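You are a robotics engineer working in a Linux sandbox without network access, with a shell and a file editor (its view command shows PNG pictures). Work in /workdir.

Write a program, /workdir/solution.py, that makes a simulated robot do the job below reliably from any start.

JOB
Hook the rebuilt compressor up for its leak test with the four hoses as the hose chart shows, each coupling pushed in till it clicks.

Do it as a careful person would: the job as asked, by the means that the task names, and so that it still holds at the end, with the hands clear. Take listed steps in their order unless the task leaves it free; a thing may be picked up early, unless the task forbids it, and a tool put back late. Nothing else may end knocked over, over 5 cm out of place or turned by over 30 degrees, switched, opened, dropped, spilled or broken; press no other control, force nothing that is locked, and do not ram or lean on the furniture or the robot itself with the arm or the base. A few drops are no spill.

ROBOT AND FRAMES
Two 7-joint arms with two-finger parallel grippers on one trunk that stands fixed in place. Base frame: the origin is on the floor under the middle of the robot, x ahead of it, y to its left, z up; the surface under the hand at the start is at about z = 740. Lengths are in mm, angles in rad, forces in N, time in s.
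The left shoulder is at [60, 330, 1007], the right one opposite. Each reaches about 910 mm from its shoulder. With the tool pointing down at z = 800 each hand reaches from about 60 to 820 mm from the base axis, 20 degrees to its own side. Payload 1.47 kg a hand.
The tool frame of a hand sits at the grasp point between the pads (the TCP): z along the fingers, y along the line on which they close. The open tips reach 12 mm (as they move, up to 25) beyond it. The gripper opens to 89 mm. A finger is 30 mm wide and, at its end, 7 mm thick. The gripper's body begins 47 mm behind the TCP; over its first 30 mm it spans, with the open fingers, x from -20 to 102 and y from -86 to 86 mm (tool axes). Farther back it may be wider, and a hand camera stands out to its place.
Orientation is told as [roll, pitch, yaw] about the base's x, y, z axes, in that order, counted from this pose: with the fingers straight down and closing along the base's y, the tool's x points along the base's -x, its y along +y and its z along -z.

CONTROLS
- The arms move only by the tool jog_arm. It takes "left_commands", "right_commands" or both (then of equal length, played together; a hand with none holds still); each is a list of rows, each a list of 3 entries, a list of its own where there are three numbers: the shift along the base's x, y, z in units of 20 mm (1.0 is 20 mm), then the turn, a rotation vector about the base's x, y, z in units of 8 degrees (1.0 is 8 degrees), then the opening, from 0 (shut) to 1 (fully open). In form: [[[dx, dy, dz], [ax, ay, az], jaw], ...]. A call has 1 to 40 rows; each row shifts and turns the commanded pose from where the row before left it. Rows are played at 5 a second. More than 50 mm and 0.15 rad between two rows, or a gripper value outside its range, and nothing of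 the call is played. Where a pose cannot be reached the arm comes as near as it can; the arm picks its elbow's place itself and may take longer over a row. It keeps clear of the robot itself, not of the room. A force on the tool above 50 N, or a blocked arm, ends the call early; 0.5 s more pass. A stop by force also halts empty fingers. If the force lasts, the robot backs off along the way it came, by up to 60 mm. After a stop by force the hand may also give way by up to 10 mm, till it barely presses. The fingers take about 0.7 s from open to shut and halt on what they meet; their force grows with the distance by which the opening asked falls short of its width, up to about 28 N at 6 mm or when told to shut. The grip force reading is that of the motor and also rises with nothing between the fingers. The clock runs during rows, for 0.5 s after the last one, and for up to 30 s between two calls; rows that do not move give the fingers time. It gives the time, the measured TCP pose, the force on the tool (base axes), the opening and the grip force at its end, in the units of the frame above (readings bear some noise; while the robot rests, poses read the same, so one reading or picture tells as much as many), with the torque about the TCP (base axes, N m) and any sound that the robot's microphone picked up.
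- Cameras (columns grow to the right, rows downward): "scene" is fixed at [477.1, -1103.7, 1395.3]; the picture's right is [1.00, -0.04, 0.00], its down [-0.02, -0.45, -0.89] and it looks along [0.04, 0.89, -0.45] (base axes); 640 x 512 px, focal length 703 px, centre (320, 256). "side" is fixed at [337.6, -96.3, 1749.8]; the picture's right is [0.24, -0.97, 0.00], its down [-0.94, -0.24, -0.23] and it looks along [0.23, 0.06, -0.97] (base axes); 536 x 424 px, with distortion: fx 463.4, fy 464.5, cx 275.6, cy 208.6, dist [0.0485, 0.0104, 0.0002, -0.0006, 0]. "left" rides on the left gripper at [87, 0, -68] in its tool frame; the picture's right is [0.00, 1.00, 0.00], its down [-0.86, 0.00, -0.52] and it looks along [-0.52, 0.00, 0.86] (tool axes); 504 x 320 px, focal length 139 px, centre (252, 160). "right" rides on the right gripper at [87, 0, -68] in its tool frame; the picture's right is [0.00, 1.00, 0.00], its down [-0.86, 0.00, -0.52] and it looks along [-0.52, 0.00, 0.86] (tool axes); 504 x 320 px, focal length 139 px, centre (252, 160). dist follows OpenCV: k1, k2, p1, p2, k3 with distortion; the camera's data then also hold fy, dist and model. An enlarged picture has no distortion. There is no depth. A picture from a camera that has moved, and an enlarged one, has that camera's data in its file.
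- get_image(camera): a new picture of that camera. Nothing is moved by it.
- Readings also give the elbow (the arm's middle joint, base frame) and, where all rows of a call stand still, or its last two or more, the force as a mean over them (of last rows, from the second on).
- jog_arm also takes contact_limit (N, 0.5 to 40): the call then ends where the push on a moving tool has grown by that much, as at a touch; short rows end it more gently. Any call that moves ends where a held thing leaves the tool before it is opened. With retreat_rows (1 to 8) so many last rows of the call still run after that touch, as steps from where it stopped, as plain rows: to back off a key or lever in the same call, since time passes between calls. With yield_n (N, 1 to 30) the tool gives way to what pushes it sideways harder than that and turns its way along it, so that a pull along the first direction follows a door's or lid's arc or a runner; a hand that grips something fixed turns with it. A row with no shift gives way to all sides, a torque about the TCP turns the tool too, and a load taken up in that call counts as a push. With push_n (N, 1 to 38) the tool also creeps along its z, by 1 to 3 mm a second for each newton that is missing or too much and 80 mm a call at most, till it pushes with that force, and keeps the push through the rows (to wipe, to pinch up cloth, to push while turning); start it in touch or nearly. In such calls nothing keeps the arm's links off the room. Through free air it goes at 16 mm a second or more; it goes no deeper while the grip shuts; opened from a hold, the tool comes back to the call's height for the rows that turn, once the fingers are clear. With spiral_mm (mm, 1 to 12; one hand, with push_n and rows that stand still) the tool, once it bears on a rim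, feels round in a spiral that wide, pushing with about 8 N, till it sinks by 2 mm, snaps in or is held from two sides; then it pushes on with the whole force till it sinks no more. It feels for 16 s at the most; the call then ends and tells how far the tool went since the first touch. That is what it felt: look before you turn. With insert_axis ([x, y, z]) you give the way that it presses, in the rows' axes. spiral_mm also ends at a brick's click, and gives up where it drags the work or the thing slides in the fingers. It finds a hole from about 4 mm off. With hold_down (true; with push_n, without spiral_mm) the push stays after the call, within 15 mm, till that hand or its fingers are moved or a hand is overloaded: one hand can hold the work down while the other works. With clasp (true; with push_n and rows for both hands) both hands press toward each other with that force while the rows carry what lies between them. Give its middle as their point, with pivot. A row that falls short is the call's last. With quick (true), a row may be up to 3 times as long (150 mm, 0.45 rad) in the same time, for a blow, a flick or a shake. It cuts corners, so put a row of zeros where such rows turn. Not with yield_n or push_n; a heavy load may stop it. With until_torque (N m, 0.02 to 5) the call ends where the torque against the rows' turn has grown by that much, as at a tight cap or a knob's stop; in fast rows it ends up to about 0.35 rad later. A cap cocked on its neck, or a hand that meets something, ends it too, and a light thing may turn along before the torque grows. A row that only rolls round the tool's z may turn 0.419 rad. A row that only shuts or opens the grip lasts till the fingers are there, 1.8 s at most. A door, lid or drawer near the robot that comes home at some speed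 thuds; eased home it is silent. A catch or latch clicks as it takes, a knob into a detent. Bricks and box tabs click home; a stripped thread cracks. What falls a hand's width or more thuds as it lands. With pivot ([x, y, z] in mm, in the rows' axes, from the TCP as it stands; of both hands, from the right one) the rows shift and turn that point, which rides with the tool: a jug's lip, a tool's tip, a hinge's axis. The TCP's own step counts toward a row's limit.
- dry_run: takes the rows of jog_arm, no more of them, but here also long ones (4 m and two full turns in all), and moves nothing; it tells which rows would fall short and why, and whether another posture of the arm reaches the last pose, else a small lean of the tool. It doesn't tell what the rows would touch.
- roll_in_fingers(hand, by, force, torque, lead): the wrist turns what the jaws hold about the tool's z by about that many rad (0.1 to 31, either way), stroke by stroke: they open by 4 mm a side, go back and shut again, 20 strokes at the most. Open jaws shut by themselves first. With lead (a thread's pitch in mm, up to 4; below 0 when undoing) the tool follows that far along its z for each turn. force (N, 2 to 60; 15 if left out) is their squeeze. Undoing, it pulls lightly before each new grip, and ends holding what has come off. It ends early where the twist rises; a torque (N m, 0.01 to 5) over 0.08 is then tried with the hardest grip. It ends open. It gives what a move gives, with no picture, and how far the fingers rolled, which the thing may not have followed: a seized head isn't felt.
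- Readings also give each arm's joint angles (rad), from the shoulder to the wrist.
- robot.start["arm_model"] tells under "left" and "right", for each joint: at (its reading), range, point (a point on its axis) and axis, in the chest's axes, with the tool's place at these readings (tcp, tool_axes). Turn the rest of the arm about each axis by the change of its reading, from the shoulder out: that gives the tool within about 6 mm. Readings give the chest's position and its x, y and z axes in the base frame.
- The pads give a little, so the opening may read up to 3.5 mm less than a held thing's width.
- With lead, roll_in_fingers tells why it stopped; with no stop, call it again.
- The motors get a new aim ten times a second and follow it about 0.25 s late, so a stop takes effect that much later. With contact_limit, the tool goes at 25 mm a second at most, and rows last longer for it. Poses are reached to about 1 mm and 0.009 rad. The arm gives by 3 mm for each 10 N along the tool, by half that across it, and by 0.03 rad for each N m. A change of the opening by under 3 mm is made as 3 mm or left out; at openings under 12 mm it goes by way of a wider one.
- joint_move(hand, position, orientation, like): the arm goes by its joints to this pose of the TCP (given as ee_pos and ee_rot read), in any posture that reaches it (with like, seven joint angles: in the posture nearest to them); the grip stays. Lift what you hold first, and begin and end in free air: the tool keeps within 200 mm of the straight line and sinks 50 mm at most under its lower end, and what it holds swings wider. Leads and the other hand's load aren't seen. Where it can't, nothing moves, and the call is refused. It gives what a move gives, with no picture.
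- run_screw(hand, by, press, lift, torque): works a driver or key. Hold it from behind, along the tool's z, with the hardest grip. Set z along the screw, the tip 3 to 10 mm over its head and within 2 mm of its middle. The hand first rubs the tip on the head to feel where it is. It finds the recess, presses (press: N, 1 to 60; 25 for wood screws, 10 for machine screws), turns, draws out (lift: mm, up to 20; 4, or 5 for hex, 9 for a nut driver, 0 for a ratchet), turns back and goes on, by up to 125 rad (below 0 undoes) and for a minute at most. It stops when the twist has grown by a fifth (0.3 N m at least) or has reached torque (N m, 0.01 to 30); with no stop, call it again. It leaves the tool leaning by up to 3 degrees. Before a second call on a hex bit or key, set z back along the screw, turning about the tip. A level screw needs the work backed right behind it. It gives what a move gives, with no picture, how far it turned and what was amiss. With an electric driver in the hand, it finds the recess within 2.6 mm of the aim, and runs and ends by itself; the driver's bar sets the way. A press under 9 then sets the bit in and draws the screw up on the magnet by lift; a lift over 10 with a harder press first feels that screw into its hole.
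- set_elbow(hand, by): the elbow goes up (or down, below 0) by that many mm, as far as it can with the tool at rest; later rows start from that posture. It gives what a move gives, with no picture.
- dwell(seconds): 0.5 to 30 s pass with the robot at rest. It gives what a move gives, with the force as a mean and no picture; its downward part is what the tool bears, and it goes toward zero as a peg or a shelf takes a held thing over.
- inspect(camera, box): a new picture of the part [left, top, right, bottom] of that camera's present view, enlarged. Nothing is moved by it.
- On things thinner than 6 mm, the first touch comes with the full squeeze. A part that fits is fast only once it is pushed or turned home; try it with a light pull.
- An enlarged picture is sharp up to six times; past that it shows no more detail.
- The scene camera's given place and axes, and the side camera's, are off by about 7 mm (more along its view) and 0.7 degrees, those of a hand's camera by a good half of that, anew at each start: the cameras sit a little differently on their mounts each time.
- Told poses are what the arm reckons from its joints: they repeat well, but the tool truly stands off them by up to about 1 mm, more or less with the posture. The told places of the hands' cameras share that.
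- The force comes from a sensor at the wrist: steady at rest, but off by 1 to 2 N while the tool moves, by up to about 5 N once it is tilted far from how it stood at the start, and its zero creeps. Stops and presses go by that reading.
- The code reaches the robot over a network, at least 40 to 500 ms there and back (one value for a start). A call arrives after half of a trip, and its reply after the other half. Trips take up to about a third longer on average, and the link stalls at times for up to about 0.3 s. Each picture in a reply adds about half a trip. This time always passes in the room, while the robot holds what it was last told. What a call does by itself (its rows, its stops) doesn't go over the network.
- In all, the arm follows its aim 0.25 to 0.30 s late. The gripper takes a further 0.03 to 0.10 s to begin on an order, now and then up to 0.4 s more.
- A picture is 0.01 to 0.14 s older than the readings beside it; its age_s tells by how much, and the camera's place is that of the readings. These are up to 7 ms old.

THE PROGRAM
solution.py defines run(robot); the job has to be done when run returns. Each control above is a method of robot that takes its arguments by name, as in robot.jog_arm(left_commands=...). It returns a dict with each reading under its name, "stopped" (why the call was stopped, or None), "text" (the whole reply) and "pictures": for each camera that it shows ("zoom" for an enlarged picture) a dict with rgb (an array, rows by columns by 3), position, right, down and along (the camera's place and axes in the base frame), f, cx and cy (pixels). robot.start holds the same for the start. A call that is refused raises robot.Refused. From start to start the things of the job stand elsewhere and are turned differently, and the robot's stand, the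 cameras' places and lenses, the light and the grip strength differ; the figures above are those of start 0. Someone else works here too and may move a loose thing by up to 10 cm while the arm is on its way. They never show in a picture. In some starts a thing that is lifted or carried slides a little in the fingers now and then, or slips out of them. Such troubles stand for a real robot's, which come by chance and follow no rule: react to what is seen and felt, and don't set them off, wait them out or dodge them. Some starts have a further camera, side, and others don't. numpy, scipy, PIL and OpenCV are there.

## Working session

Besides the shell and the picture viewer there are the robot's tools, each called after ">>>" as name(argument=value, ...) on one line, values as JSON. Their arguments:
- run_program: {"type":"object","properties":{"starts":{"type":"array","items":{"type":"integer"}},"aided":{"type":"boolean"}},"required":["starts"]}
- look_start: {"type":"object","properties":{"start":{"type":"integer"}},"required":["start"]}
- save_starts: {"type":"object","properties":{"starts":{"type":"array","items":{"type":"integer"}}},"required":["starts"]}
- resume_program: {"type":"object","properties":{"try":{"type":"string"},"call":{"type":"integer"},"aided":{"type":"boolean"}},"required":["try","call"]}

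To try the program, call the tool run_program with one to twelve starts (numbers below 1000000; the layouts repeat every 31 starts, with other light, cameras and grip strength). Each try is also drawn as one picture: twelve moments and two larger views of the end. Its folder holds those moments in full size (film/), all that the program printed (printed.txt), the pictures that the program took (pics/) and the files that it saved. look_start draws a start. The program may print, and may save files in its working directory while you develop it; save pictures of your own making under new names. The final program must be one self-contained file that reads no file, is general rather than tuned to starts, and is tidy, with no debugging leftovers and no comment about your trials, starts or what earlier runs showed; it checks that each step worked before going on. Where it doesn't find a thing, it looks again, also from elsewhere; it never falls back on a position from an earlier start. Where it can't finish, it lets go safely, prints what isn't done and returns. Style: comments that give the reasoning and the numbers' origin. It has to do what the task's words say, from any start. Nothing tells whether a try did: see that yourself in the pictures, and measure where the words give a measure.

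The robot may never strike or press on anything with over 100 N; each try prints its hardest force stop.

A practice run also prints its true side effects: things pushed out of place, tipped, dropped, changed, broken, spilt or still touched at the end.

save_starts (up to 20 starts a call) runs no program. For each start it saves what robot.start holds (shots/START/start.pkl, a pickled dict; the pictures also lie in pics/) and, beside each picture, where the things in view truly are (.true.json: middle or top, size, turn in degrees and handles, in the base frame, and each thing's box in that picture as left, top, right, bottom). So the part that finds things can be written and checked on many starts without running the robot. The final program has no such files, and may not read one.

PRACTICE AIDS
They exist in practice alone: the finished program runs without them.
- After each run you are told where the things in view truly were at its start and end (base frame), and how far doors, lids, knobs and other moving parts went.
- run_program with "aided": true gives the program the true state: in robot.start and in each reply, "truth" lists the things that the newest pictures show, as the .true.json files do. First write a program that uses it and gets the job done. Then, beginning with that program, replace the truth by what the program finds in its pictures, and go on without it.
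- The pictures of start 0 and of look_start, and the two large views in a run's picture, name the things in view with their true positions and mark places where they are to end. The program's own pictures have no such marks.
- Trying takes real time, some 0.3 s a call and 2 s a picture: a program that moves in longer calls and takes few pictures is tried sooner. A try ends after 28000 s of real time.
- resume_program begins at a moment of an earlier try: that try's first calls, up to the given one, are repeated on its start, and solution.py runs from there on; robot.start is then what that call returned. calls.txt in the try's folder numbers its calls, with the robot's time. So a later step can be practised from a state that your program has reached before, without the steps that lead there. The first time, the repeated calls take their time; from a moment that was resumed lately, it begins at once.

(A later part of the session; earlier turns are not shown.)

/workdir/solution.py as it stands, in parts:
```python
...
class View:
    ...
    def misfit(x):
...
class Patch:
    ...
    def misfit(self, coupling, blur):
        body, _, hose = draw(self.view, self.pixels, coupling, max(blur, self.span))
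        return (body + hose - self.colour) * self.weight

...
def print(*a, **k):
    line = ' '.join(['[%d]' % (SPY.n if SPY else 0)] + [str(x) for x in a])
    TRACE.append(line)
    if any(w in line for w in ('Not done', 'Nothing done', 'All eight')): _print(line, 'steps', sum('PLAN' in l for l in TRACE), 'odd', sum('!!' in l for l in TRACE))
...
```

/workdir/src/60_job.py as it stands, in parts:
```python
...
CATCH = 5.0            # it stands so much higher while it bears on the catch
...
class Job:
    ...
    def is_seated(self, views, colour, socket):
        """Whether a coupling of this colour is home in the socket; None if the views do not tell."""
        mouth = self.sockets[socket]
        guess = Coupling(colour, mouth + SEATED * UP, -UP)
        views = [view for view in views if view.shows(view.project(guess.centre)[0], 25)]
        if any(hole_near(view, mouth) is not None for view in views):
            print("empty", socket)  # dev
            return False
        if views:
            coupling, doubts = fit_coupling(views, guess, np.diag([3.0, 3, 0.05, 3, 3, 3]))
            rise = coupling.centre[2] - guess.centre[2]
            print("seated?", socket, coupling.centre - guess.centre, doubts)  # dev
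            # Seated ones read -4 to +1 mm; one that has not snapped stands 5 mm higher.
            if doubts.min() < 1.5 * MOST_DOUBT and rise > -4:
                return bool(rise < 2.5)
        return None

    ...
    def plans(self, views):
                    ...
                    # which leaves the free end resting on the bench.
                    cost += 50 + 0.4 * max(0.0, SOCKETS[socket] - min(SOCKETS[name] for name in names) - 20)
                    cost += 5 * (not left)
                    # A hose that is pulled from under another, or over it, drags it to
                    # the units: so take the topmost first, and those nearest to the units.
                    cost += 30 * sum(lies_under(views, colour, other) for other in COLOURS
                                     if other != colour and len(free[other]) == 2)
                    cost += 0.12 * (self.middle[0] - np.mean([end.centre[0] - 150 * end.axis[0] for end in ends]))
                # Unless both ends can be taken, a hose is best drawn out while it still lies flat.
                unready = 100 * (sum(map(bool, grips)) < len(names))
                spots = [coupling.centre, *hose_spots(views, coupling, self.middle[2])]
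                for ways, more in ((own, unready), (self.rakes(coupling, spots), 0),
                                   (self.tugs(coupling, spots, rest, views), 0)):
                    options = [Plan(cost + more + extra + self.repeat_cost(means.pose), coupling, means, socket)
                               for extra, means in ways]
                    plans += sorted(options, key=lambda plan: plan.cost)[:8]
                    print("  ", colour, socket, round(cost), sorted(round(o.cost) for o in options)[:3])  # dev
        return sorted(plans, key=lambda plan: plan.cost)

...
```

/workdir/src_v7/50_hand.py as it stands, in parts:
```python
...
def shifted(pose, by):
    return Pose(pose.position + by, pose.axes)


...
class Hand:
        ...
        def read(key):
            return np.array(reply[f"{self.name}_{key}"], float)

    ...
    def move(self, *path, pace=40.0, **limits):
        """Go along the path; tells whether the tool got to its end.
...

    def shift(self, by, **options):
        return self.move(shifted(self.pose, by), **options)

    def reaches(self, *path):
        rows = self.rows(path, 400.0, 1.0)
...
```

```bash
cd /workdir && cp -r src src_v8 && python3 - <<'E'
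p='src/60_job.py'
s=open(p).read()
old="""                # Unless both ends can be taken, a hose is best drawn out while it still lies flat.
                unready = 100 * (sum(map(bool, grips)) < len(names))
"""
new="""                # An end that cannot be taken is best drawn out while its hose still lies flat.
                unready = 100 * (not all(grips))
"""
assert old in s
open(p,'w').write(s.replace(old,new))
E
./build.sh dev && python3 t_plan.py 023_start153 56 70 '' 2>&1 | cut -c1-120 | grep -v '\[\]$' | tail -28 | head -22
for r in 023_start136 023_start151 023_start128 023_start130; do echo == $r; grep -E 'PLAN|!!|astray|stuck|hole None|too low|shoulder|empty' runs/$r/trace.txt | cut -c1-170; done; grep -h 'push' runs/023_*/trace.txt | awk '{for(i=1;i<=NF;i++) if($i ~ /\/(3[3-9]|4[0-9])$/) {print; break}}' | cut -c1-230
```

```text
1426 solution.py
   yellow INLET 92 [104, 106]
   yellow INLET 92 [132, 132, 134]
   yellow INLET 92 [142, 142, 142]
   green N2 56 [76, 79, 79]
   blue S 130 [137, 139]
   blue LOW 93 [109, 111]
   blue LOW 93 [137, 137, 139]
   blue LOW 93 [149, 149, 150]
   red D 134 [141, 143]
   red D 134 [180, 180, 181]
   red HIGH 98 [108, 110]
4 views 7.753947734832764
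76 green N2 Grip [ 546.64 -133.9   775.4 ] [-0.42 -0.41 -0.81] [ 0.44 -0.87  0.21] (array([-0.19, -0.74, -0.65]), np.flo
79 green N2 Grip [ 547.18 -138.63  773.84] [-0.49 -0.25 -0.84] [ 0.36 -0.93  0.07] (array([-0.19, -0.74, -0.65]), np.flo
79 green N2 Grip [ 546.61 -134.    775.31] [-0.42 -0.41 -0.81] [ 0.44 -0.87  0.21] (array([-0.19, -0.74, -0.65]), np.flo
80 green N2 Grip [ 547.15 -138.73  773.75] [-0.49 -0.25 -0.84] [ 0.36 -0.93  0.07] (array([-0.19, -0.74, -0.65]), np.flo
83 green N2 Grip [ 545.16 -127.74  776.28] [-0.31 -0.59 -0.74] [ 0.52 -0.76  0.39] (array([-0.19, -0.74, -0.65]), np.flo
86 green N2 Grip [ 545.18 -127.64  776.37] [-0.31 -0.59 -0.74] [ 0.52 -0.76  0.39] (array([-0.19, -0.74, -0.65]), np.flo
87 green N2 Grip [ 539.81 -130.32  779.04] [-0.03 -0.46 -0.89] [ 0.58 -0.73  0.36] (array([ 0.09, -0.6 , -0.79]), np.flo
93 green N2 Grip [ 539.81 -130.32  779.04] [-0.03 -0.46 -0.89] [ 0.58 -0.73  0.36] (array([ 0.09, -0.6 , -0.79]), np.flo
green [[560.0, -165.0, 779.0], [600.0, -190.0, 789.0], [620.0, -225.0, 819.0]]
yellow [[390.0, -174.0, 744.0], [395.0, -129.0, 744.0], [405.0, -79.0, 744.0], [420.0, -19.0, 744.0]]
== 023_start136
[73] PLAN left green N2 Grip 75
[132] PLAN left green GAS Grip 38
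[172] PLAN left green GAS Rake 52
[198] PLAN right green GAS Grip 20
[249] PLAN left yellow VAC Grip 88
[297] PLAN left yellow INLET Grip 8
[343] PLAN left blue LOW Grip 100
[393] PLAN right blue S Grip 7
[437] PLAN right red HIGH Rake 100
[463] PLAN right red HIGH RakeTug 110
[481]    !! jog_arm ['heard: thud']
[490] PLAN right red D Rake 147
[560] PLAN right red HIGH Grip 86
[569]    !! jog_arm ['heard: thud', 'stopped in row 10 (right hand): the held thing left the tool; the commanded pose is now the measured one']
[590] PLAN right red HIGH Grip 182
[639] PLAN right red D Grip 4
== 023_start151
[76] PLAN right green GAS Grip 66
[108] PLAN left green N2 Grip 74
[153] PLAN left green GAS Grip 23
[181] PLAN left green GAS Grip 39
[230] PLAN right yellow VAC Grip 82
[278] PLAN left yellow INLET Grip 5
[325] PLAN left red HIGH Grip 82
[372] PLAN right red D Grip 3
[420] PLAN left blue LOW Rake 104
[423]    !! jog_arm ['stopped in row 9 (left hand): the force on the tool changed by as much as was asked; the commanded pose now li']
[446] PLAN right blue S Rake 146
[472] PLAN left blue LOW Grip 74
[520] PLAN right blue S Grip 4
== 023_start128
[73] PLAN right yellow VAC Grip 87
[122] PLAN left yellow INLET Grip 7
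[166] PLAN left green N2 Rake 108
[192] PLAN left green GAS Rake 119
[218] PLAN left green N2 Grip 112
[263] PLAN left green GAS Grip 17
[311] PLAN right blue S Rake 149
[337] PLAN left blue LOW Grip 113
[384] PLAN right blue S Grip 4
[428] PLAN left red HIGH Grip 78
[474] PLAN right red D Grip 4
== 023_start130
[73] PLAN right yellow VAC Grip 85
[121] PLAN left yellow INLET Grip 14
[170] PLAN left green N2 Rake 112
[196] PLAN left green N2 Rake 104
[222] PLAN left green GAS Grip 75
[239] push 28.6/5 28.4/11 28.5/12 28.4/19 [-5.2  3.6 18.6] False astray bent [-0.22  1.01  0.12] wrist 853 [ 2.92 -0.94 -2.23  2.07 -2.58  1.45  2.37] [ 318.   345.1 1155
[279] PLAN left green N2 Grip 21
[325] PLAN left red HIGH Grip 84
[375] PLAN right red D Grip 4
[421] PLAN right blue S Rake 138
[447] PLAN right blue S Grip 204
[494] PLAN right blue LOW Grip 19
[411] push 23.9/-0 23.8/5 22.0/5 21.6/9 18.4/10 18.4/13 18.4/18 18.1/21 18.0/23 18.0/27 17.9/30 17.8/33 17.3/37 8.7/29 [-1.3  0.  28.8] True snapped bent [0.91 3.38 0.08] wrist 813 [ 2.88 -1.41 -1.97  1.91 -2.92  1.52  2.  ] [ 354
[283] push 24.6/3 22.9/6 22.3/10 21.7/14 19.7/16 19.6/20 19.6/24 19.5/28 19.3/33 17.7/34 16.0/36 15.3/38 12.7/39 8.1/36 [-1.2  0.5 35.9] True snapped bent [-0.38  3.64  0.07] wrist 837 [ 2.84 -0.96 -2.24  2.13 -2.61  1.48  2.4 ] [
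[195] push 23.8/-0 21.7/1 20.5/4 19.9/8 19.0/10 16.2/10 16.0/14 15.8/17 15.4/20 14.8/23 14.4/26 13.8/29 13.8/33 9.9/31 [-1.2  0.8 31.3] True snapped bent [ 0.93  2.3  -0.62] wrist 808 [ 3.01 -1.5  -1.93  1.77 -2.94  1.54  1.94] [ 
```

```bash
cd /workdir; cat src/20_view.py src/30_sockets.py src/35_chart.py; cat build.sh
```

```text
# ---------------------------------------------------------------- pictures

class Camera:
    """What has been learnt about a hand camera."""

    def __init__(self):
        self.mount = np.zeros(6)   # shift and turn from the told pose, own axes
        self.cast = None           # chroma of the grey bench
        self.fingertips = []       # (view, place, pixel) of each finger's end


class View:
    """One picture of a hand camera, with its place and its colour masks."""

    def __init__(self, picture, camera):
        self.camera = camera
        self.f = picture["f"]
        self.centre = np.array([picture["cx"], picture["cy"]])
        self.told_position = np.array(picture["position"], float)
        self.told_axes = np.column_stack([picture[k] for k in ("right", "down", "along")])
        self.size = np.array(picture["rgb"].shape[1::-1])
        # Log ratios of the channels do not depend on the light's strength; the
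        # 6 added keeps the grain of black parts from reading as colour.
        smooth = cv2.GaussianBlur(picture["rgb"].astype(np.float32), (0, 0), 0.7)
        self.light, logs = smooth.max(axis=-1), np.log(smooth + 6)
        chroma = np.stack([logs[..., 0] - logs[..., 1], logs[..., 2] - logs[..., 1]], -1)
        if camera.cast is None:
            grey = np.abs(chroma).max(-1) < 0.25
            camera.cast = np.median(chroma[grey], axis=0)
        self.red_green, self.blue_green = np.moveaxis(chroma - camera.cast, -1, 0)
        self.masks, self.depths = {}, {}

    def pose(self, mount=None):
        mount = self.camera.mount if mount is None else mount
        return (self.told_position + self.told_axes @ mount[:3],
                self.told_axes @ turn(mount[3:]))

    def project(self, points, mount=None):
        """Pixels of points, and how many mm a pixel spans at each."""
        position, axes = self.pose(mount)
        local = (np.asarray(points) - position) @ axes
        span = np.maximum(local[..., 2], 1.0) / self.f
        return self.centre + local[..., :2] / span[..., None], span

    def at_height(self, pixel, z):
        """Where the ray of a pixel meets the height z."""
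        position, axes = self.pose()
        ray = axes @ np.append((pixel - self.centre) / self.f, 1.0)
        return position + np.multiply.outer((z - position[2]) / ray[2], ray)

    def shows(self, pixels, margin=0.0):
        margin = np.asarray(margin)[..., None]
        return np.all((pixels >= margin) & (pixels <= self.size - 1 - margin), axis=-1)

    def mask(self, colour):
        """How much each pixel looks like this colour, from 0 to 1.

        Brass lies at (0.2, -0.7).  Kept out are the pump's teal (-0.9, 0), the
        compressor's blue plate (-1.6, 0.6) and the next bench's green (-0.35, -0.2).
        """
        if colour not in self.masks:
            u, w = self.red_green, self.blue_green
            self.masks[colour] = {
                "yellow": lambda: ramp(w, -0.55, -0.92) * ramp(np.abs(u - 0.25), 0.5, 0.35),
                "green": lambda: ramp(u, -0.25, -0.75) * ramp(w - 0.25 * u, 0.05, -0.05),
                "blue": lambda: ramp(w, 0.22, 0.62) * ramp(u + 1.9 * w, -0.2, 0.05) * ramp(u, 0.1, -0.1),
                "red": lambda: ramp(u, 0.4, 1.0) * ramp(w, -0.75, -0.5),
                "brass": lambda: ramp(w, -0.15, -0.55) * ramp(np.abs(u - 0.15), 0.4, 0.25),
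            }[colour]().astype(np.float32)
        return self.masks[colour]

    def strength(self, colour):
        """Each pixel's share of this colour: 1 on a hose, less under a sheen, 0 on grey."""
        u, w = COLOURS[colour]
        return (u * self.red_green + w * self.blue_green) / (u * u + w * w)

    def depth_in(self, colour):
        """How many pixels each pixel lies inside a patch of this colour."""
        if colour not in self.depths:
            patch = cv2.medianBlur(np.uint8(self.mask(colour) > 0.4), 3)
            self.depths[colour] = cv2.distanceTransform(patch, cv2.DIST_L2, 0)
        return self.depths[colour]

    def hoses(self, but=None):
        """How much each pixel looks like any hose, but for that of one colour."""
        if ("hoses", but) not in self.masks:
            self.masks["hoses", but] = np.max([self.mask(c) for c in COLOURS if c != but], axis=0)
        return self.masks["hoses", but]


def sample(image, pixels):
    """The image's values at (column, row) places, 0 outside of it."""
    return ndimage.map_coordinates(image, [pixels[..., 1], pixels[..., 0]], order=1)


def top_of_largest(mask):
    """The middle of the top edge of a mask's largest patch, as (column, row)."""
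    patches, _ = ndimage.label(mask)
    rows, columns = np.nonzero(patches == np.argmax(np.bincount(patches[mask], minlength=1)))
    return columns[np.abs(rows - rows.min() - 7.5) < 4].mean(), rows.min()     # under its round corners


# ---------------------------------------------------------------- sockets

def find_holes(view):
    """Round colourless spots that brass encloses, as (pixel, long radius)."""
    brass = view.mask("brass")
    solid = brass > 0.5
    spots, _ = ndimage.label(ndimage.binary_fill_holes(solid) & ~solid)
    holes = []
    for label, box in enumerate(ndimage.find_objects(spots), 1):
        box = tuple(slice(max(s.start - 3, 0), s.stop + 3) for s in box)
        spot = spots[box] == label
        if spot.sum() < 12:
            continue
        weight = ndimage.binary_dilation(spot) * (1 - brass[box])
        rows, columns = np.mgrid[:spot.shape[0], :spot.shape[1]]
        places = np.stack([columns.ravel() + box[1].start, rows.ravel() + box[0].start])
        radii = 2 * np.sqrt(np.linalg.eigvalsh(np.cov(places[:, spot.ravel()], bias=True)))
        # An ellipse fills its own second moments; glints and gaps do not.
        if spot.sum() > 0.92 * np.pi * radii.prod() and radii[0] > 0.45 * radii[1]:
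            holes.append((np.average(places, axis=1, weights=weight.ravel()), radii[1]))
    return holes


def hole_near(view, mouth):
    """Where the view shows the open hole of the socket with this mouth, or None."""
    holes = [view.at_height(pixel, mouth[2]) for pixel, radius in find_holes(view)
             if 0.65 < radius * view.project(mouth)[1] / HOLE_RADIUS < 1.45]
    return next((hole for hole in holes if np.linalg.norm(hole - mouth) < 4), None)


def meeting_point(sightings):
    """The point nearest to the rays of these (view, pixel) pairs."""
    lhs, rhs = np.zeros((3, 3)), np.zeros(3)
    for view, pixel in sightings:
        origin = view.pose()[0]
        ray = unit(view.at_height(pixel, BENCH) - origin)
        square = np.eye(3) - np.outer(ray, ray)
        lhs += square
        rhs += square @ origin
    return np.linalg.lstsq(lhs, rhs, rcond=None)[0]


def group_holes(views, tolerance):
    """Sort the holes of several views into sockets: [(point, sightings)]."""
    holes = [(view, pixel, radius) for view in views for pixel, radius in find_holes(view)]

    def agrees(hole, point):
        view, pixel, radius = hole
        seen, span = view.project(point)
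        return (np.linalg.norm(seen - pixel) * span < tolerance
                and 0.65 < radius * span / HOLE_RADIUS < 1.45)

    guesses = []
    for a, b in itertools.combinations(holes, 2):
        if np.linalg.norm(a[0].told_position - b[0].told_position) < 60:
            continue               # too short a base line for a depth
        point = meeting_point([a[:2], b[:2]])
        off = min(abs(point[2] - BENCH - height) for height in SOCKETS.values())
        if off < 2 * tolerance and agrees(a, point) and agrees(b, point):
            guesses.append((off, {i for i, hole in enumerate(holes) if agrees(hole, point)}))
    groups = []
    while guesses:
        _, members = max(guesses, key=lambda guess: (len(guess[1]), -guess[0]))
        sightings = [holes[i][:2] for i in sorted(members)]
        groups.append((meeting_point(sightings), sightings))
        guesses = [guess for guess in guesses if not guess[1] & members]
    return groups


def adjust(groups, cameras):
    """Fit the sockets' places and the cameras' mounts to all sightings at once."""
    spread = np.array([4.0] * 3 + [0.007] * 3)   # mount errors that the task gives
    count = 3 * len(groups)

    def misfit(x):
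        mounts = dict(zip(cameras, x[count:].reshape(-1, 6) * spread))
        errors = [0.4 * x[count:]]               # weighs them against 0.4 px of noise
        for point, (_, sightings) in zip(x[:count].reshape(-1, 3), groups):
            errors += [view.project(point, mounts[view.camera])[0] - pixel
                       for view, pixel in sightings]
        errors += [0.4 * (view.project(place, mounts[camera])[0] - pixel)      # good to 1 px
                   for camera in cameras for view, place, pixel in camera.fingertips]
        return np.concatenate(errors)

    start = np.concatenate([point for point, _ in groups] + [c.mount / spread for c in cameras])
    x = least_squares(misfit, start, loss="soft_l1").x
    for camera, mount in zip(cameras, x[count:].reshape(-1, 6)):
        camera.mount = mount * spread
    return x[:count].reshape(-1, 3)


def locate_sockets(views, cameras):
    """The sockets' mouths by name; a unit counts only with all its sockets seen."""
    points = []
    for tolerance in (9.0, 4.0, 2.0):            # shrinks as the mounts get known
        groups = group_holes(views, tolerance)
        if not groups:
            return {}
        points = adjust(groups, cameras)
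    found = {}
    for height in set(SOCKETS.values()):
        names = [name for name in SOCKETS if SOCKETS[name] == height]
        level = sorted((p for p in points if abs(p[2] - BENCH - height) < 6), key=lambda p: -p[1])
        if len(level) == len(names):
            found.update(zip(names, level))
    return found


# ---------------------------------------------------------------- the chart

def read_chart(view, place):
    """The two sockets that each colour joins, or {} if the picture does not tell.

    The chart, at about this place, draws a hose as an arch between two dots.
    The eight dots stand in a level row, in the order of the sockets.
    """
    span = view.project(place)[1]
    dots = []
    for colour in COLOURS:
        # Pixels lie up to 6 mm deep in a dot, and 3 mm in an arch.
        cores, count = ndimage.label(ndimage.binary_dilation(view.depth_in(colour) * span > 4, iterations=3))
        dots += [(column, row, colour)
                 for row, column in ndimage.center_of_mass(cores > 0, cores, range(1, count + 1))]
    for _, level, _ in dots:
        colours = [colour for _, row, colour in sorted(dots) if abs(row - level) * span < 20]
        if sorted(colours) == sorted([*COLOURS, *COLOURS]):
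            return {colour: [name for name, seen in zip(SOCKETS, colours) if seen == colour]
                    for colour in COLOURS}
    return {}
#!/bin/bash
# build.sh [dev [extra.py]]  -> solution.py
cd /workdir
if [ "$1" = dev ]; then cat src/[0-9]*.py devtail.py $2 > solution.py; else cat src/[0-9]*.py | grep -v '  # dev$' > solution.py; fi
python3 -m py_compile solution.py && wc -l solution.py
```

```bash
cd /workdir && python3 - <<'E'
p='src/60_job.py'
s=open(p).read()
old="            # Seated ones read -4 to +1 mm; one that has not snapped stands 5 mm higher.\n"
new="            # One that bears on the catch stands 5 mm higher; a fit far below the seat is a misfit.\n"
assert old in s
s=s.replace(old,new).replace("return bool(rise < 2.5)","return bool(rise < CATCH / 2)")
open(p,'w').write(s)
E
./build.sh && python3 - <<'E'
import re,ast,collections
s=open('/workdir/solution.py').read()
t=ast.parse(s)
names=collections.Counter(re.findall(r'[A-Za-z_]\w*',re.sub(r'#.*','',s)))
defs=[n.name for n in ast.walk(t) if isinstance(n,(ast.FunctionDef,ast.ClassDef))]+[x.id for n in t.body if isinstance(n,ast.Assign) for x in n.targets if isinstance(x,ast.Name)]
print('unused',[d for d in defs if names[d]<2])
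attrs=collections.Counter(n.attr for n in ast.walk(t) if isinstance(n,ast.Attribute))
meths=[f.name for c in t.body if isinstance(c,ast.ClassDef) for f in c.body if isinstance(f,ast.FunctionDef)]
print('methods never called',[m for m in meths if not attrs[m] and m!='__init__'])
print('max line',max(map(len,s.splitlines())),'prints',s.count('print('),'dev' in re.findall(r'\w+',s), 'truth' in s, 'open(' in s)
print([l for l in s.splitlines() if re.search(r'\b(trial|trials|start \d|run \d|tried|earlier)\b',l) and '#' in l])
print(re.findall(r'\n{4,}.{0,40}',s))
E
python3 -m pyflakes solution.py 2>&1 | head
```

```text
1351 solution.py
unused ['run']
methods never called ['shift']
max line 119 prints 3 False False False
['        self.tried = []                                # poses of all grips and rakes so far']
['\n\n\n\n# --------------------------------------']
python3.13: No module named pyflakes
```

```bash
cd /workdir && python3 - <<'E'
p='src/50_hand.py'
s=open(p).read()
old='''    def shift(self, by, **options):
        return self.move(shifted(self.pose, by), **options)

'''
assert old in s
s=s.replace(old,'').rstrip('\n')+'\n'
open(p,'w').write(s)
E
grep -n '\.shift(' devtail.py src/*.py; ./build.sh && grep -n -B4 -A2 'grips and rakes$' solution.py | head -12; python3 -c "
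import re;s=open('solution.py').read();print(re.findall(r'\n{4,}.{0,40}',s), [m for m in re.findall(r'[^\n]\n\n# -----.*',s)])"; cp -r src src_v9; md5sum solution.py
```

```text
1347 solution.py
697-                break
698-        self.move(self.home)
699-
700-
701:# ---------------------------------------------------------------- grips and rakes
702-
703-Grip = namedtuple("Grip", "pose approach lean gap")   # lean: of the tool toward the hose
[] ['}\n\n# ---------------------------------------------------------------- couplings', ')\n\n# ---------------------------------------------------------------- arms']
8581f0b9037ac9766fc9cf3c6341c35d  solution.py
```

```bash
cd /workdir && sed -i '1i\\' src/40_couplings.py src/50_hand.py && ./build.sh && python3 -c "
import re;s=open('solution.py').read();print(re.findall(r'\n{4,}.{0,40}',s), re.findall(r'[^\n]\n\n# -----.*',s))"; rm -rf src_v9; cp -r src src_v9; md5sum solution.py
```

```text
1349 solution.py
[] []
96ca2360ff8138a5c077297c3a65a3bd  solution.py
```

>>> run_program(starts=[184,192,244,160,163,164,166,168,169,171,176,179])

```text
start 184: the program ran to its end; ended at 1172 s after 507 calls; force stops 0; side effects: none; picture: runs/024_start184/film.png
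truly, at the start (base frame, mm): green hose middle [655.0, -282.0, 845.0]; green coupling middle [766.0, -446.0, 842.0], turned -65.0 degrees; green coupling middle [535.0, -135.0, 761.0], turned 126.0 degrees; yellow hose middle [431.0, 49.0, 745.0]; yellow coupling middle [379.0, -213.0, 748.0], turned 4.0 degrees; yellow coupling middle [485.0, 311.0, 748.0], turned -169.0 degrees; blue hose middle [555.0, -50.0, 749.0]; blue coupling middle [580.0, 191.0, 748.0], turned -177.0 degrees; blue coupling middle [458.0, -273.0, 748.0], turned 147.0 degrees; red hose middle [531.0, -163.0, 745.0]; red coupling middle [517.0, 93.0, 748.0], turned -169.0 degrees; red coupling middle [562.0, -418.0, 748.0], turned 25.0 degrees
truly, at the end (base frame, mm): green hose middle [676.0, 66.0, 924.0]; green coupling middle [675.0, 25.0, 804.0], turned 58.0 degrees; green coupling middle [675.0, 121.0, 823.0], turned -134.0 degrees; yellow hose middle [684.0, 99.0, 956.0]; yellow coupling middle [675.0, -25.0, 804.0], turned 175.0 degrees; yellow coupling middle [675.0, 235.0, 856.0], turned -57.0 degrees; blue hose middle [687.0, -184.0, 964.0]; blue coupling middle [675.0, -75.0, 804.0], turned 1.0 degrees; blue coupling middle [675.0, -326.0, 902.0], turned -122.0 degrees; red hose middle [685.0, -239.0, 971.0]; red coupling middle [675.0, -125.0, 804.0], turned 169.0 degrees; red coupling middle [675.0, -374.0, 902.0], turned 78.0 degrees; sight glass middle [525.0, 375.0, 758.0], turned -90.0 degrees; high-side handwheel middle [490.0, 485.0, 748.0], turned 90.0 degrees; high-side valve middle [585.0, 375.0, 766.0], turned -90.0 degrees; high-side gauge middle [660.0, 375.0, 792.0], turned -90.0 degrees
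All eight couplings have clicked in.

start 192: the program ran to its end; ended at 1784 s after 698 calls; force stops 0; side effects: none; picture: runs/024_start192/film.png
truly, at the start (base frame, mm): green hose middle [565.0, 115.0, 745.0]; green coupling middle [542.0, -96.0, 748.0], turned 13.0 degrees; green coupling middle [600.0, 324.0, 748.0], turned -166.0 degrees; yellow hose middle [484.0, 44.0, 747.0]; yellow coupling middle [484.0, -223.0, 748.0], turned -88.0 degrees; yellow coupling middle [503.0, 311.0, 748.0], turned -164.0 degrees; blue hose middle [620.0, 43.0, 764.0]; blue coupling middle [694.0, 258.0, 841.0], turned -91.0 degrees; blue coupling middle [578.0, -197.0, 748.0], turned -7.0 degrees; red hose middle [476.0, -97.0, 745.0]; red coupling middle [544.0, 151.0, 748.0], turned -173.0 degrees; red coupling middle [428.0, -350.0, 748.0], turned 21.0 degrees; sight glass middle [525.0, 425.0, 758.0], turned -90.0 degrees; high-side valve middle [585.0, 425.0, 766.0], turned -90.0 degrees; high-side gauge middle [660.0, 425.0, 792.0], turned -90.0 degrees
truly, at the end (base frame, mm): green hose middle [676.0, 115.0, 924.0]; green coupling middle [675.0, 75.0, 804.0], turned 93.0 degrees; green coupling middle [675.0, 171.0, 823.0], turned -164.0 degrees; yellow hose middle [683.0, 147.0, 956.0]; yellow coupling middle [675.0, 25.0, 804.0], turned 178.0 degrees; yellow coupling middle [675.0, 285.0, 856.0], turned -59.0 degrees; blue hose middle [681.0, -134.0, 965.0]; blue coupling middle [674.0, -25.0, 804.0], turned -133.0 degrees; blue coupling middle [675.0, -275.0, 902.0], turned 162.0 degrees; red hose middle [679.0, -186.0, 971.0]; red coupling middle [675.0, -75.0, 804.0], turned -179.0 degrees; red coupling middle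 [675.0, -324.0, 902.0], turned 64.0 degrees; sight glass middle [525.0, 425.0, 758.0], turned -90.0 degrees; high-side valve middle [585.0, 425.0, 766.0], turned -90.0 degrees; high-side handwheel middle [490.0, 535.0, 748.0], turned 90.0 degrees; high-side gauge middle [660.0, 425.0, 792.0], turned -90.0 degrees
All eight couplings have clicked in.

start 244: the program ran to its end; ended at 1278 s after 560 calls; force stops 0; side effects: none; picture: runs/024_start244/film.png
truly, at the start (base frame, mm): green hose middle [619.0, 99.0, 764.0]; green coupling middle [666.0, -107.0, 772.0], turned 3.0 degrees; green coupling middle [576.0, 306.0, 748.0], turned 13.0 degrees; yellow hose middle [499.0, 95.0, 745.0]; yellow coupling middle [547.0, -168.0, 748.0], turned 33.0 degrees; yellow coupling middle [450.0, 358.0, 748.0], turned -137.0 degrees; blue hose middle [619.0, -1.0, 745.0]; blue coupling middle [608.0, 246.0, 748.0], turned -154.0 degrees; blue coupling middle [626.0, -249.0, 748.0], turned 26.0 degrees; red hose middle [457.0, 24.0, 745.0]; red coupling middle [448.0, 281.0, 748.0], turned -152.0 degrees; red coupling middle [466.0, -233.0, 748.0], turned 21.0 degrees; sight glass middle [525.0, 475.0, 758.0], turned -90.0 degrees
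truly, at the end (base frame, mm): green hose middle [680.0, 162.0, 924.0]; green coupling middle [675.0, 125.0, 804.0], turned -180.0 degrees; green coupling middle [675.0, 221.0, 823.0], turned 155.0 degrees; yellow hose middle [685.0, 199.0, 956.0]; yellow coupling middle [675.0, 75.0, 804.0], turned 179.0 degrees; yellow coupling middle [675.0, 335.0, 856.0], turned -35.0 degrees; blue hose middle [687.0, -89.0, 965.0]; blue coupling middle [675.0, 25.0, 804.0], turned -176.0 degrees; blue coupling middle [675.0, -225.0, 902.0], turned 58.0 degrees; red hose middle [689.0, -136.0, 970.0]; red coupling middle [675.0, -25.0, 804.0], turned -179.0 degrees; red coupling middle [675.0, -273.0, 902.0], turned 59.0 degrees; sight glass middle [525.0, 475.0, 758.0], turned -90.0 degrees; high-side valve middle [585.0, 475.0, 766.0], turned -90.0 degrees; high-side gauge middle [660.0, 475.0, 792.0], turned -90.0 degrees; high-side handwheel middle [490.0, 585.0, 748.0], turned 90.0 degrees
All eight couplings have clicked in.

start 160: the program ran to its end; ended at 1374 s after 527 calls; force stops 0; side effects: none; picture: runs/024_start160/film.png
truly, at the start (base frame, mm): green hose middle [605.0, 194.0, 745.0]; green coupling middle [606.0, -18.0, 748.0], turned 14.0 degrees; green coupling middle [604.0, 407.0, 748.0], turned -165.0 degrees; yellow hose middle [551.0, 156.0, 745.0]; yellow coupling middle [595.0, -108.0, 748.0], turned 25.0 degrees; yellow coupling middle [508.0, 420.0, 748.0], turned -150.0 degrees; blue hose middle [657.0, -24.0, 745.0]; blue coupling middle [667.0, 223.0, 748.0], turned -165.0 degrees; blue coupling middle [648.0, -272.0, 748.0], turned 11.0 degrees; red hose middle [534.0, 58.0, 745.0]; red coupling middle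 [495.0, 313.0, 748.0], turned -153.0 degrees; red coupling middle [573.0, -197.0, 748.0], turned 24.0 degrees
truly, at the end (base frame, mm): green hose middle [728.0, 213.0, 924.0]; green coupling middle [725.0, 175.0, 804.0], turned 135.0 degrees; green coupling middle [725.0, 270.0, 823.0], turned -160.0 degrees; yellow hose middle [735.0, 249.0, 956.0]; yellow coupling middle [725.0, 125.0, 804.0], turned -168.0 degrees; yellow coupling middle [725.0, 385.0, 856.0], turned -71.0 degrees; blue hose middle [731.0, -40.0, 965.0]; blue coupling middle [725.0, 75.0, 804.0], turned -171.0 degrees; blue coupling middle [725.0, -176.0, 902.0], turned 43.0 degrees; red hose middle [733.0, -83.0, 971.0]; red coupling middle [725.0, 25.0, 804.0], turned -134.0 degrees; red coupling middle [725.0, -224.0, 902.0], turned 160.0 degrees; sight glass middle [575.0, 525.0, 758.0], turned -90.0 degrees; suction cap middle [555.0, -580.0, 748.0], turned 90.0 degrees; high-side valve middle [635.0, 525.0, 766.0], turned -90.0 degrees; high-side gauge middle [710.0, 525.0, 792.0], turned -90.0 degrees
All eight couplings have clicked in.

start 163: the program ran to its end; ended at 1187 s after 507 calls; force stops 0; side effects: none; picture: runs/024_start163/film.png
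truly, at the start (base frame, mm): green hose middle [619.0, 207.0, 745.0]; green coupling middle [598.0, -5.0, 748.0], turned 8.0 degrees; green coupling middle [639.0, 418.0, 748.0], turned -171.0 degrees; yellow hose middle [492.0, 196.0, 745.0]; yellow coupling middle [445.0, -67.0, 748.0], turned 5.0 degrees; yellow coupling middle [541.0, 459.0, 748.0], turned -170.0 degrees; blue hose middle [664.0, -32.0, 745.0]; blue coupling middle [663.0, 216.0, 748.0], turned -162.0 degrees; blue coupling middle [666.0, -279.0, 748.0], turned 14.0 degrees; red hose middle [529.0, 92.0, 745.0]; red coupling middle [544.0, 349.0, 748.0], turned -165.0 degrees; red coupling middle [513.0, -165.0, 748.0], turned 11.0 degrees
truly, at the end (base frame, mm): green hose middle [727.0, 212.0, 924.0]; green coupling middle [725.0, 175.0, 804.0], turned 152.0 degrees; green coupling middle [725.0, 270.0, 823.0], turned 155.0 degrees; yellow hose middle [735.0, 250.0, 956.0]; yellow coupling middle [725.0, 125.0, 804.0], turned -167.0 degrees; yellow coupling middle [725.0, 385.0, 856.0], turned -49.0 degrees; blue hose middle [739.0, -40.0, 964.0]; blue coupling middle [725.0, 75.0, 804.0], turned -170.0 degrees; blue coupling middle [725.0, -176.0, 902.0], turned 86.0 degrees; red hose middle [733.0, -85.0, 971.0]; red coupling middle [725.0, 25.0, 804.0], turned -174.0 degrees; red coupling middle [725.0, -224.0, 902.0], turned 52.0 degrees; sight glass middle [575.0, 525.0, 758.0], turned -90.0 degrees; suction cap middle [555.0, -580.0, 748.0], turned 90.0 degrees; high-side valve middle [635.0, 525.0, 766.0], turned -90.0 degrees; high-side gauge middle [710.0, 525.0, 792.0], turned -90.0 degrees
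All eight couplings have clicked in.

start 164: the program ran to its end; ended at 1439 s after 590 calls; force stops 0; side effects: none; picture: runs/024_start164/film.png
truly, at the start (base frame, mm): green hose middle [561.0, 31.0, 749.0]; green coupling middle [594.0, -179.0, 748.0], turned -171.0 degrees; green coupling middle [528.0, 241.0, 748.0], turned -174.0 degrees; yellow hose middle [439.0, -58.0, 745.0]; yellow coupling middle [444.0, -325.0, 748.0], turned 17.0 degrees; yellow coupling middle [435.0, 210.0, 748.0], turned -157.0 degrees; blue hose middle [610.0, -128.0, 745.0]; blue coupling middle [616.0, 120.0, 748.0], turned -161.0 degrees; blue coupling middle [607.0, -375.0, 748.0], turned 16.0 degrees; red hose middle [588.0, 22.0, 745.0]; red coupling middle [611.0, 278.0, 748.0], turned -2.0 degrees; red coupling middle [532.0, -227.0, 748.0], turned -20.0 degrees; sight glass middle [525.0, 425.0, 758.0], turned -90.0 degrees; high-side valve middle [585.0, 425.0, 766.0], turned -90.0 degrees; high-side gauge middle [660.0, 425.0, 792.0], turned -90.0 degrees
truly, at the end (base frame, mm): green hose middle [673.0, 121.0, 924.0]; green coupling middle [675.0, 75.0, 804.0], turned 38.0 degrees; green coupling middle [675.0, 171.0, 823.0], turned -75.0 degrees; yellow hose middle [683.0, 149.0, 956.0]; yellow coupling middle [675.0, 25.0, 804.0], turned 179.0 degrees; yellow coupling middle [675.0, 285.0, 856.0], turned -58.0 degrees; blue hose middle [685.0, -139.0, 964.0]; blue coupling middle [675.0, -25.0, 804.0], turned -134.0 degrees; blue coupling middle [675.0, -276.0, 902.0], turned 13.0 degrees; red hose middle [686.0, -188.0, 971.0]; red coupling middle [675.0, -75.0, 804.0], turned 136.0 degrees; red coupling middle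 [675.0, -324.0, 902.0], turned 123.0 degrees; sight glass middle [525.0, 425.0, 758.0], turned -90.0 degrees; high-side valve middle [585.0, 425.0, 766.0], turned -90.0 degrees; high-side handwheel middle [490.0, 535.0, 748.0], turned 90.0 degrees; high-side gauge middle [660.0, 425.0, 792.0], turned -90.0 degrees
All eight couplings have clicked in.

start 166: the program ran to its end; ended at 1352 s after 515 calls; force stops 0; side effects: none; picture: runs/024_start166/film.png
truly, at the start (base frame, mm): green hose middle [568.0, 126.0, 745.0]; green coupling middle [540.0, -85.0, 748.0], turned 6.0 degrees; green coupling middle [597.0, 336.0, 748.0], turned -173.0 degrees; yellow hose middle [424.0, -79.0, 745.0]; yellow coupling middle [454.0, -345.0, 748.0], turned 22.0 degrees; yellow coupling middle [394.0, 187.0, 748.0], turned -153.0 degrees; blue hose middle [594.0, -79.0, 745.0]; blue coupling middle [609.0, 168.0, 748.0], turned -166.0 degrees; blue coupling middle [581.0, -326.0, 748.0], turned 10.0 degrees; red hose middle [502.0, 8.0, 745.0]; red coupling middle [526.0, 265.0, 748.0], turned -167.0 degrees; red coupling middle [478.0, -248.0, 748.0], turned 10.0 degrees; sight glass middle [525.0, 425.0, 758.0], turned -90.0 degrees; high-side valve middle [585.0, 425.0, 766.0], turned -90.0 degrees; high-side gauge middle [660.0, 425.0, 792.0], turned -90.0 degrees; high-side handwheel middle [490.0, 535.0, 748.0], turned 90.0 degrees
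truly, at the end (base frame, mm): green hose middle [675.0, 114.0, 924.0]; green coupling middle [675.0, 75.0, 804.0], turned 95.0 degrees; green coupling middle [675.0, 170.0, 823.0], turned -165.0 degrees; yellow hose middle [686.0, 150.0, 956.0]; yellow coupling middle [675.0, 25.0, 804.0], turned 180.0 degrees; yellow coupling middle [675.0, 285.0, 856.0], turned -20.0 degrees; blue hose middle [685.0, -140.0, 965.0]; blue coupling middle [675.0, -25.0, 804.0], turned -179.0 degrees; blue coupling middle [675.0, -276.0, 902.0], turned 71.0 degrees; red hose middle [688.0, -187.0, 970.0]; red coupling middle [675.0, -75.0, 804.0], turned -179.0 degrees; red coupling middle [675.0, -324.0, 902.0], turned 60.0 degrees; sight glass middle [525.0, 425.0, 758.0], turned -90.0 degrees; high-side valve middle [585.0, 425.0, 766.0], turned -90.0 degrees; high-side handwheel middle [490.0, 535.0, 748.0], turned 90.0 degrees; high-side gauge middle [660.0, 425.0, 792.0], turned -90.0 degrees
All eight couplings have clicked in.

start 168: the program ran to its end; ended at 1043 s after 456 calls; force stops 0; side effects: none; picture: runs/024_start168/film.png
truly, at the start (base frame, mm): green hose middle [549.0, 85.0, 745.0]; green coupling middle [536.0, -127.0, 748.0], turned 13.0 degrees; green coupling middle [550.0, 297.0, 748.0], turned -158.0 degrees; yellow hose middle [452.0, 158.0, 745.0]; yellow coupling middle [451.0, -109.0, 748.0], turned 16.0 degrees; yellow coupling middle [453.0, 426.0, 748.0], turned -159.0 degrees; blue hose middle [583.0, -31.0, 745.0]; blue coupling middle [607.0, 215.0, 748.0], turned -158.0 degrees; blue coupling middle [556.0, -277.0, 748.0], turned 16.0 degrees; red hose middle [513.0, 51.0, 745.0]; red coupling middle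 [498.0, 308.0, 748.0], turned -156.0 degrees; red coupling middle [528.0, -206.0, 748.0], turned 23.0 degrees
truly, at the end (base frame, mm): green hose middle [676.0, 163.0, 924.0]; green coupling middle [675.0, 125.0, 804.0], turned 95.0 degrees; green coupling middle [675.0, 220.0, 823.0], turned -160.0 degrees; yellow hose middle [684.0, 199.0, 956.0]; yellow coupling middle [675.0, 75.0, 804.0], turned 180.0 degrees; yellow coupling middle [675.0, 335.0, 856.0], turned -34.0 degrees; blue hose middle [685.0, -89.0, 965.0]; blue coupling middle [675.0, 25.0, 804.0], turned -176.0 degrees; blue coupling middle [675.0, -226.0, 902.0], turned 63.0 degrees; red hose middle [688.0, -138.0, 970.0]; red coupling middle [675.0, -25.0, 804.0], turned -179.0 degrees; red coupling middle [675.0, -274.0, 902.0], turned 72.0 degrees; sight glass middle [525.0, 475.0, 758.0], turned -90.0 degrees; high-side valve middle [585.0, 475.0, 766.0], turned -90.0 degrees; high-side gauge middle [660.0, 475.0, 792.0], turned -90.0 degrees; high-side handwheel middle [490.0, 585.0, 748.0], turned 90.0 degrees
All eight couplings have clicked in.

start 169: the program ran to its end; ended at 1051 s after 469 calls; force stops 0; side effects: none; picture: runs/024_start169/film.png
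truly, at the start (base frame, mm): green hose middle [529.0, 58.0, 745.0]; green coupling middle [536.0, -154.0, 748.0], turned 16.0 degrees; green coupling middle [522.0, 270.0, 748.0], turned -163.0 degrees; yellow hose middle [435.0, 59.0, 745.0]; yellow coupling middle [452.0, -208.0, 748.0], turned 19.0 degrees; yellow coupling middle [420.0, 326.0, 748.0], turned -155.0 degrees; blue hose middle [571.0, -70.0, 745.0]; blue coupling middle [610.0, 174.0, 749.0], turned 81.0 degrees; blue coupling middle [531.0, -315.0, 749.0], turned -100.0 degrees; red hose middle [560.0, -8.0, 748.0]; red coupling middle [549.0, 250.0, 748.0], turned -179.0 degrees; red coupling middle [575.0, -265.0, 748.0], turned -173.0 degrees; sight glass middle [525.0, 375.0, 758.0], turned -90.0 degrees; high-side valve middle [585.0, 375.0, 766.0], turned -90.0 degrees; high-side gauge middle [660.0, 375.0, 792.0], turned -90.0 degrees
truly, at the end (base frame, mm): green hose middle [675.0, 63.0, 924.0]; green coupling middle [675.0, 25.0, 804.0], turned 89.0 degrees; green coupling middle [675.0, 120.0, 823.0], turned -169.0 degrees; yellow hose middle [684.0, 99.0, 956.0]; yellow coupling middle [675.0, -25.0, 804.0], turned 176.0 degrees; yellow coupling middle [675.0, 235.0, 856.0], turned -33.0 degrees; blue hose middle [669.0, -186.0, 964.0]; blue coupling middle [675.0, -75.0, 804.0], turned 42.0 degrees; blue coupling middle [675.0, -326.0, 902.0], turned -19.0 degrees; red hose middle [690.0, -233.0, 969.0]; red coupling middle [676.0, -125.0, 804.0], turned -101.0 degrees; red coupling middle [675.0, -374.0, 902.0], turned 32.0 degrees; sight glass middle [525.0, 375.0, 758.0], turned -90.0 degrees; high-side handwheel middle [490.0, 485.0, 748.0], turned 90.0 degrees; high-side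 valve middle [585.0, 375.0, 766.0], turned -90.0 degrees; high-side gauge middle [660.0, 375.0, 792.0], turned -90.0 degrees
All eight couplings have clicked in.

start 171: the program ran to its end; ended at 1373 s after 514 calls; force stops 0; side effects: none; picture: runs/024_start171/film.png
truly, at the start (base frame, mm): green hose middle [537.0, 105.0, 745.0]; green coupling middle [527.0, -108.0, 748.0], turned 11.0 degrees; green coupling middle [547.0, 317.0, 748.0], turned -167.0 degrees; yellow hose middle [463.0, 159.0, 745.0]; yellow coupling middle [427.0, -106.0, 748.0], turned 8.0 degrees; yellow coupling middle [499.0, 424.0, 748.0], turned -166.0 degrees; blue hose middle [586.0, -5.0, 748.0]; blue coupling middle [614.0, 240.0, 749.0], turned -6.0 degrees; blue coupling middle [569.0, -252.0, 748.0], turned -5.0 degrees; red hose middle [603.0, 168.0, 745.0]; red coupling middle [589.0, 425.0, 748.0], turned -157.0 degrees; red coupling middle [632.0, -88.0, 748.0], turned 36.0 degrees; sight glass middle [525.0, 525.0, 758.0], turned -90.0 degrees; high-side valve middle [585.0, 525.0, 766.0], turned -90.0 degrees; high-side gauge middle [660.0, 525.0, 792.0], turned -90.0 degrees
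truly, at the end (base frame, mm): green hose middle [676.0, 213.0, 924.0]; green coupling middle [675.0, 175.0, 804.0], turned 108.0 degrees; green coupling middle [675.0, 270.0, 823.0], turned -160.0 degrees; yellow hose middle [684.0, 248.0, 956.0]; yellow coupling middle [675.0, 125.0, 804.0], turned -169.0 degrees; yellow coupling middle [675.0, 385.0, 856.0], turned -78.0 degrees; blue hose middle [681.0, -34.0, 966.0]; blue coupling middle [675.0, 75.0, 804.0], turned -169.0 degrees; blue coupling middle [675.0, -176.0, 902.0], turned -151.0 degrees; red hose middle [679.0, -83.0, 971.0]; red coupling middle [675.0, 25.0, 804.0], turned -132.0 degrees; red coupling middle [675.0, -224.0, 902.0], turned -179.0 degrees; sight glass middle [525.0, 525.0, 758.0], turned -90.0 degrees; high-side valve middle [585.0, 525.0, 766.0], turned -90.0 degrees; high-side gauge middle [660.0, 525.0, 792.0], turned -90.0 degrees; suction cap middle [505.0, -580.0, 748.0], turned 90.0 degrees
All eight couplings have clicked in.

start 176: the program ran to its end; ended at 1146 s after 516 calls; force stops 0; side effects: none; picture: runs/024_start176/film.png
truly, at the start (base frame, mm): green hose middle [619.0, 144.0, 745.0]; green coupling middle [594.0, -67.0, 748.0], turned 9.0 degrees; green coupling middle [641.0, 355.0, 748.0], turned -165.0 degrees; yellow hose middle [512.0, 164.0, 747.0]; yellow coupling middle [423.0, -87.0, 748.0], turned -83.0 degrees; yellow coupling middle [579.0, 423.0, 748.0], turned -149.0 degrees; blue hose middle [656.0, 30.0, 745.0]; blue coupling middle [688.0, 275.0, 748.0], turned -174.0 degrees; blue coupling middle [641.0, -217.0, 748.0], turned 18.0 degrees; red hose middle [514.0, 84.0, 745.0]; red coupling middle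 [492.0, 340.0, 748.0], turned -164.0 degrees; red coupling middle [529.0, -173.0, 748.0], turned 13.0 degrees; sight glass middle [575.0, 525.0, 758.0], turned -90.0 degrees; high-side valve middle [635.0, 525.0, 766.0], turned -90.0 degrees; high-side gauge middle [710.0, 525.0, 792.0], turned -90.0 degrees; high-side handwheel middle [540.0, 635.0, 748.0], turned 90.0 degrees
truly, at the end (base frame, mm): green hose middle [735.0, 216.0, 924.0]; green coupling middle [725.0, 175.0, 804.0], turned -164.0 degrees; green coupling middle [726.0, 270.0, 823.0], turned -122.0 degrees; yellow hose middle [731.0, 246.0, 957.0]; yellow coupling middle [725.0, 125.0, 804.0], turned -167.0 degrees; yellow coupling middle [724.0, 385.0, 856.0], turned -118.0 degrees; blue hose middle [734.0, -37.0, 965.0]; blue coupling middle [725.0, 75.0, 804.0], turned -171.0 degrees; blue coupling middle [725.0, -176.0, 902.0], turned 106.0 degrees; red hose middle [737.0, -86.0, 970.0]; red coupling middle [725.0, 25.0, 804.0], turned -174.0 degrees; red coupling middle [725.0, -224.0, 902.0], turned 60.0 degrees; sight glass middle [575.0, 525.0, 758.0], turned -90.0 degrees; suction cap middle [555.0, -580.0, 748.0], turned 90.0 degrees; high-side valve middle [635.0, 525.0, 766.0], turned -90.0 degrees; high-side gauge middle [710.0, 525.0, 792.0], turned -90.0 degrees
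All eight couplings have clicked in.

start 179: the program ran to its end; ended at 1313 s after 553 calls; force stops 0; side effects: none; picture: runs/024_start179/film.png
truly, at the start (base frame, mm): green hose middle [521.0, 54.0, 747.0]; green coupling middle [359.0, -80.0, 748.0], turned 125.0 degrees; green coupling middle [657.0, 216.0, 748.0], turned 144.0 degrees; yellow hose middle [503.0, 40.0, 745.0]; yellow coupling middle [497.0, -227.0, 748.0], turned 17.0 degrees; yellow coupling middle [512.0, 308.0, 748.0], turned -156.0 degrees; blue hose middle [620.0, -44.0, 747.0]; blue coupling middle [564.0, 196.0, 749.0], turned 106.0 degrees; blue coupling middle [653.0, -289.0, 748.0], turned 12.0 degrees; red hose middle [672.0, -128.0, 745.0]; red coupling middle [670.0, 130.0, 748.0], turned -153.0 degrees; red coupling middle [673.0, -385.0, 748.0], turned 25.0 degrees; sight glass middle [575.0, 325.0, 758.0], turned -90.0 degrees; high-side valve middle [635.0, 325.0, 766.0], turned -90.0 degrees; high-side gauge middle [710.0, 325.0, 792.0], turned -90.0 degrees
truly, at the end (base frame, mm): green hose middle [720.0, 22.0, 924.0]; green coupling middle [725.0, -25.0, 804.0], turned -10.0 degrees; green coupling middle [725.0, 70.0, 823.0], turned -125.0 degrees; yellow hose middle [735.0, 50.0, 956.0]; yellow coupling middle [725.0, -75.0, 804.0], turned 170.0 degrees; yellow coupling middle [725.0, 185.0, 856.0], turned -28.0 degrees; blue hose middle [737.0, -238.0, 965.0]; blue coupling middle [725.0, -125.0, 804.0], turned 167.0 degrees; blue coupling middle [725.0, -375.0, 902.0], turned 111.0 degrees; red hose middle [731.0, -287.0, 971.0]; red coupling middle [725.0, -175.0, 804.0], turned 163.0 degrees; red coupling middle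 [725.0, -424.0, 902.0], turned 104.0 degrees; high-side handwheel middle [540.0, 435.0, 748.0], turned 90.0 degrees; sight glass middle [575.0, 325.0, 758.0], turned -90.0 degrees; high-side valve middle [635.0, 325.0, 766.0], turned -90.0 degrees; low-side handwheel middle [540.0, 605.0, 748.0], turned 90.0 degrees
All eight couplings have clicked in.
```

```bash
cd /workdir && md5sum solution.py; ls runs/024_start192; head -5 runs/024_start192/calls.txt | cut -c1-250; for r in runs/024_*; do echo "$r snap $(grep -c -i snap $r/calls.txt) thud $(grep -c -i thud $r/calls.txt) left-tool $(grep -c -i 'left the tool' $r/calls.txt) stopped $(grep -c -i 'stopped' $r/calls.txt) | $(cat $r/printed.txt | head -3)"; done
```

```text
96ca2360ff8138a5c077297c3a65a3bd  solution.py
calls.txt
film
film.png
pics
printed.txt
solution.py
1 4.4 s joint_move
2 5.8 s jog_arm
3 7.0 s dwell
4 7.3 s inspect
5 9.1 s jog_arm
runs/024_start160 snap 0 thud 0 left-tool 0 stopped 0 | All eight couplings have clicked in.
runs/024_start163 snap 0 thud 0 left-tool 0 stopped 0 | All eight couplings have clicked in.
runs/024_start164 snap 0 thud 0 left-tool 0 stopped 0 | All eight couplings have clicked in.
runs/024_start166 snap 0 thud 0 left-tool 0 stopped 0 | All eight couplings have clicked in.
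runs/024_start168 snap 0 thud 0 left-tool 0 stopped 0 | All eight couplings have clicked in.
runs/024_start169 snap 0 thud 0 left-tool 0 stopped 0 | All eight couplings have clicked in.
runs/024_start171 snap 0 thud 0 left-tool 0 stopped 0 | All eight couplings have clicked in.
runs/024_start176 snap 0 thud 0 left-tool 0 stopped 0 | All eight couplings have clicked in.
runs/024_start179 snap 0 thud 0 left-tool 0 stopped 0 | All eight couplings have clicked in.
runs/024_start184 snap 0 thud 0 left-tool 0 stopped 0 | All eight couplings have clicked in.
runs/024_start192 snap 0 thud 0 left-tool 0 stopped 0 | All eight couplings have clicked in.
runs/024_start244 snap 0 thud 0 left-tool 0 stopped 0 | All eight couplings have clicked in.
```

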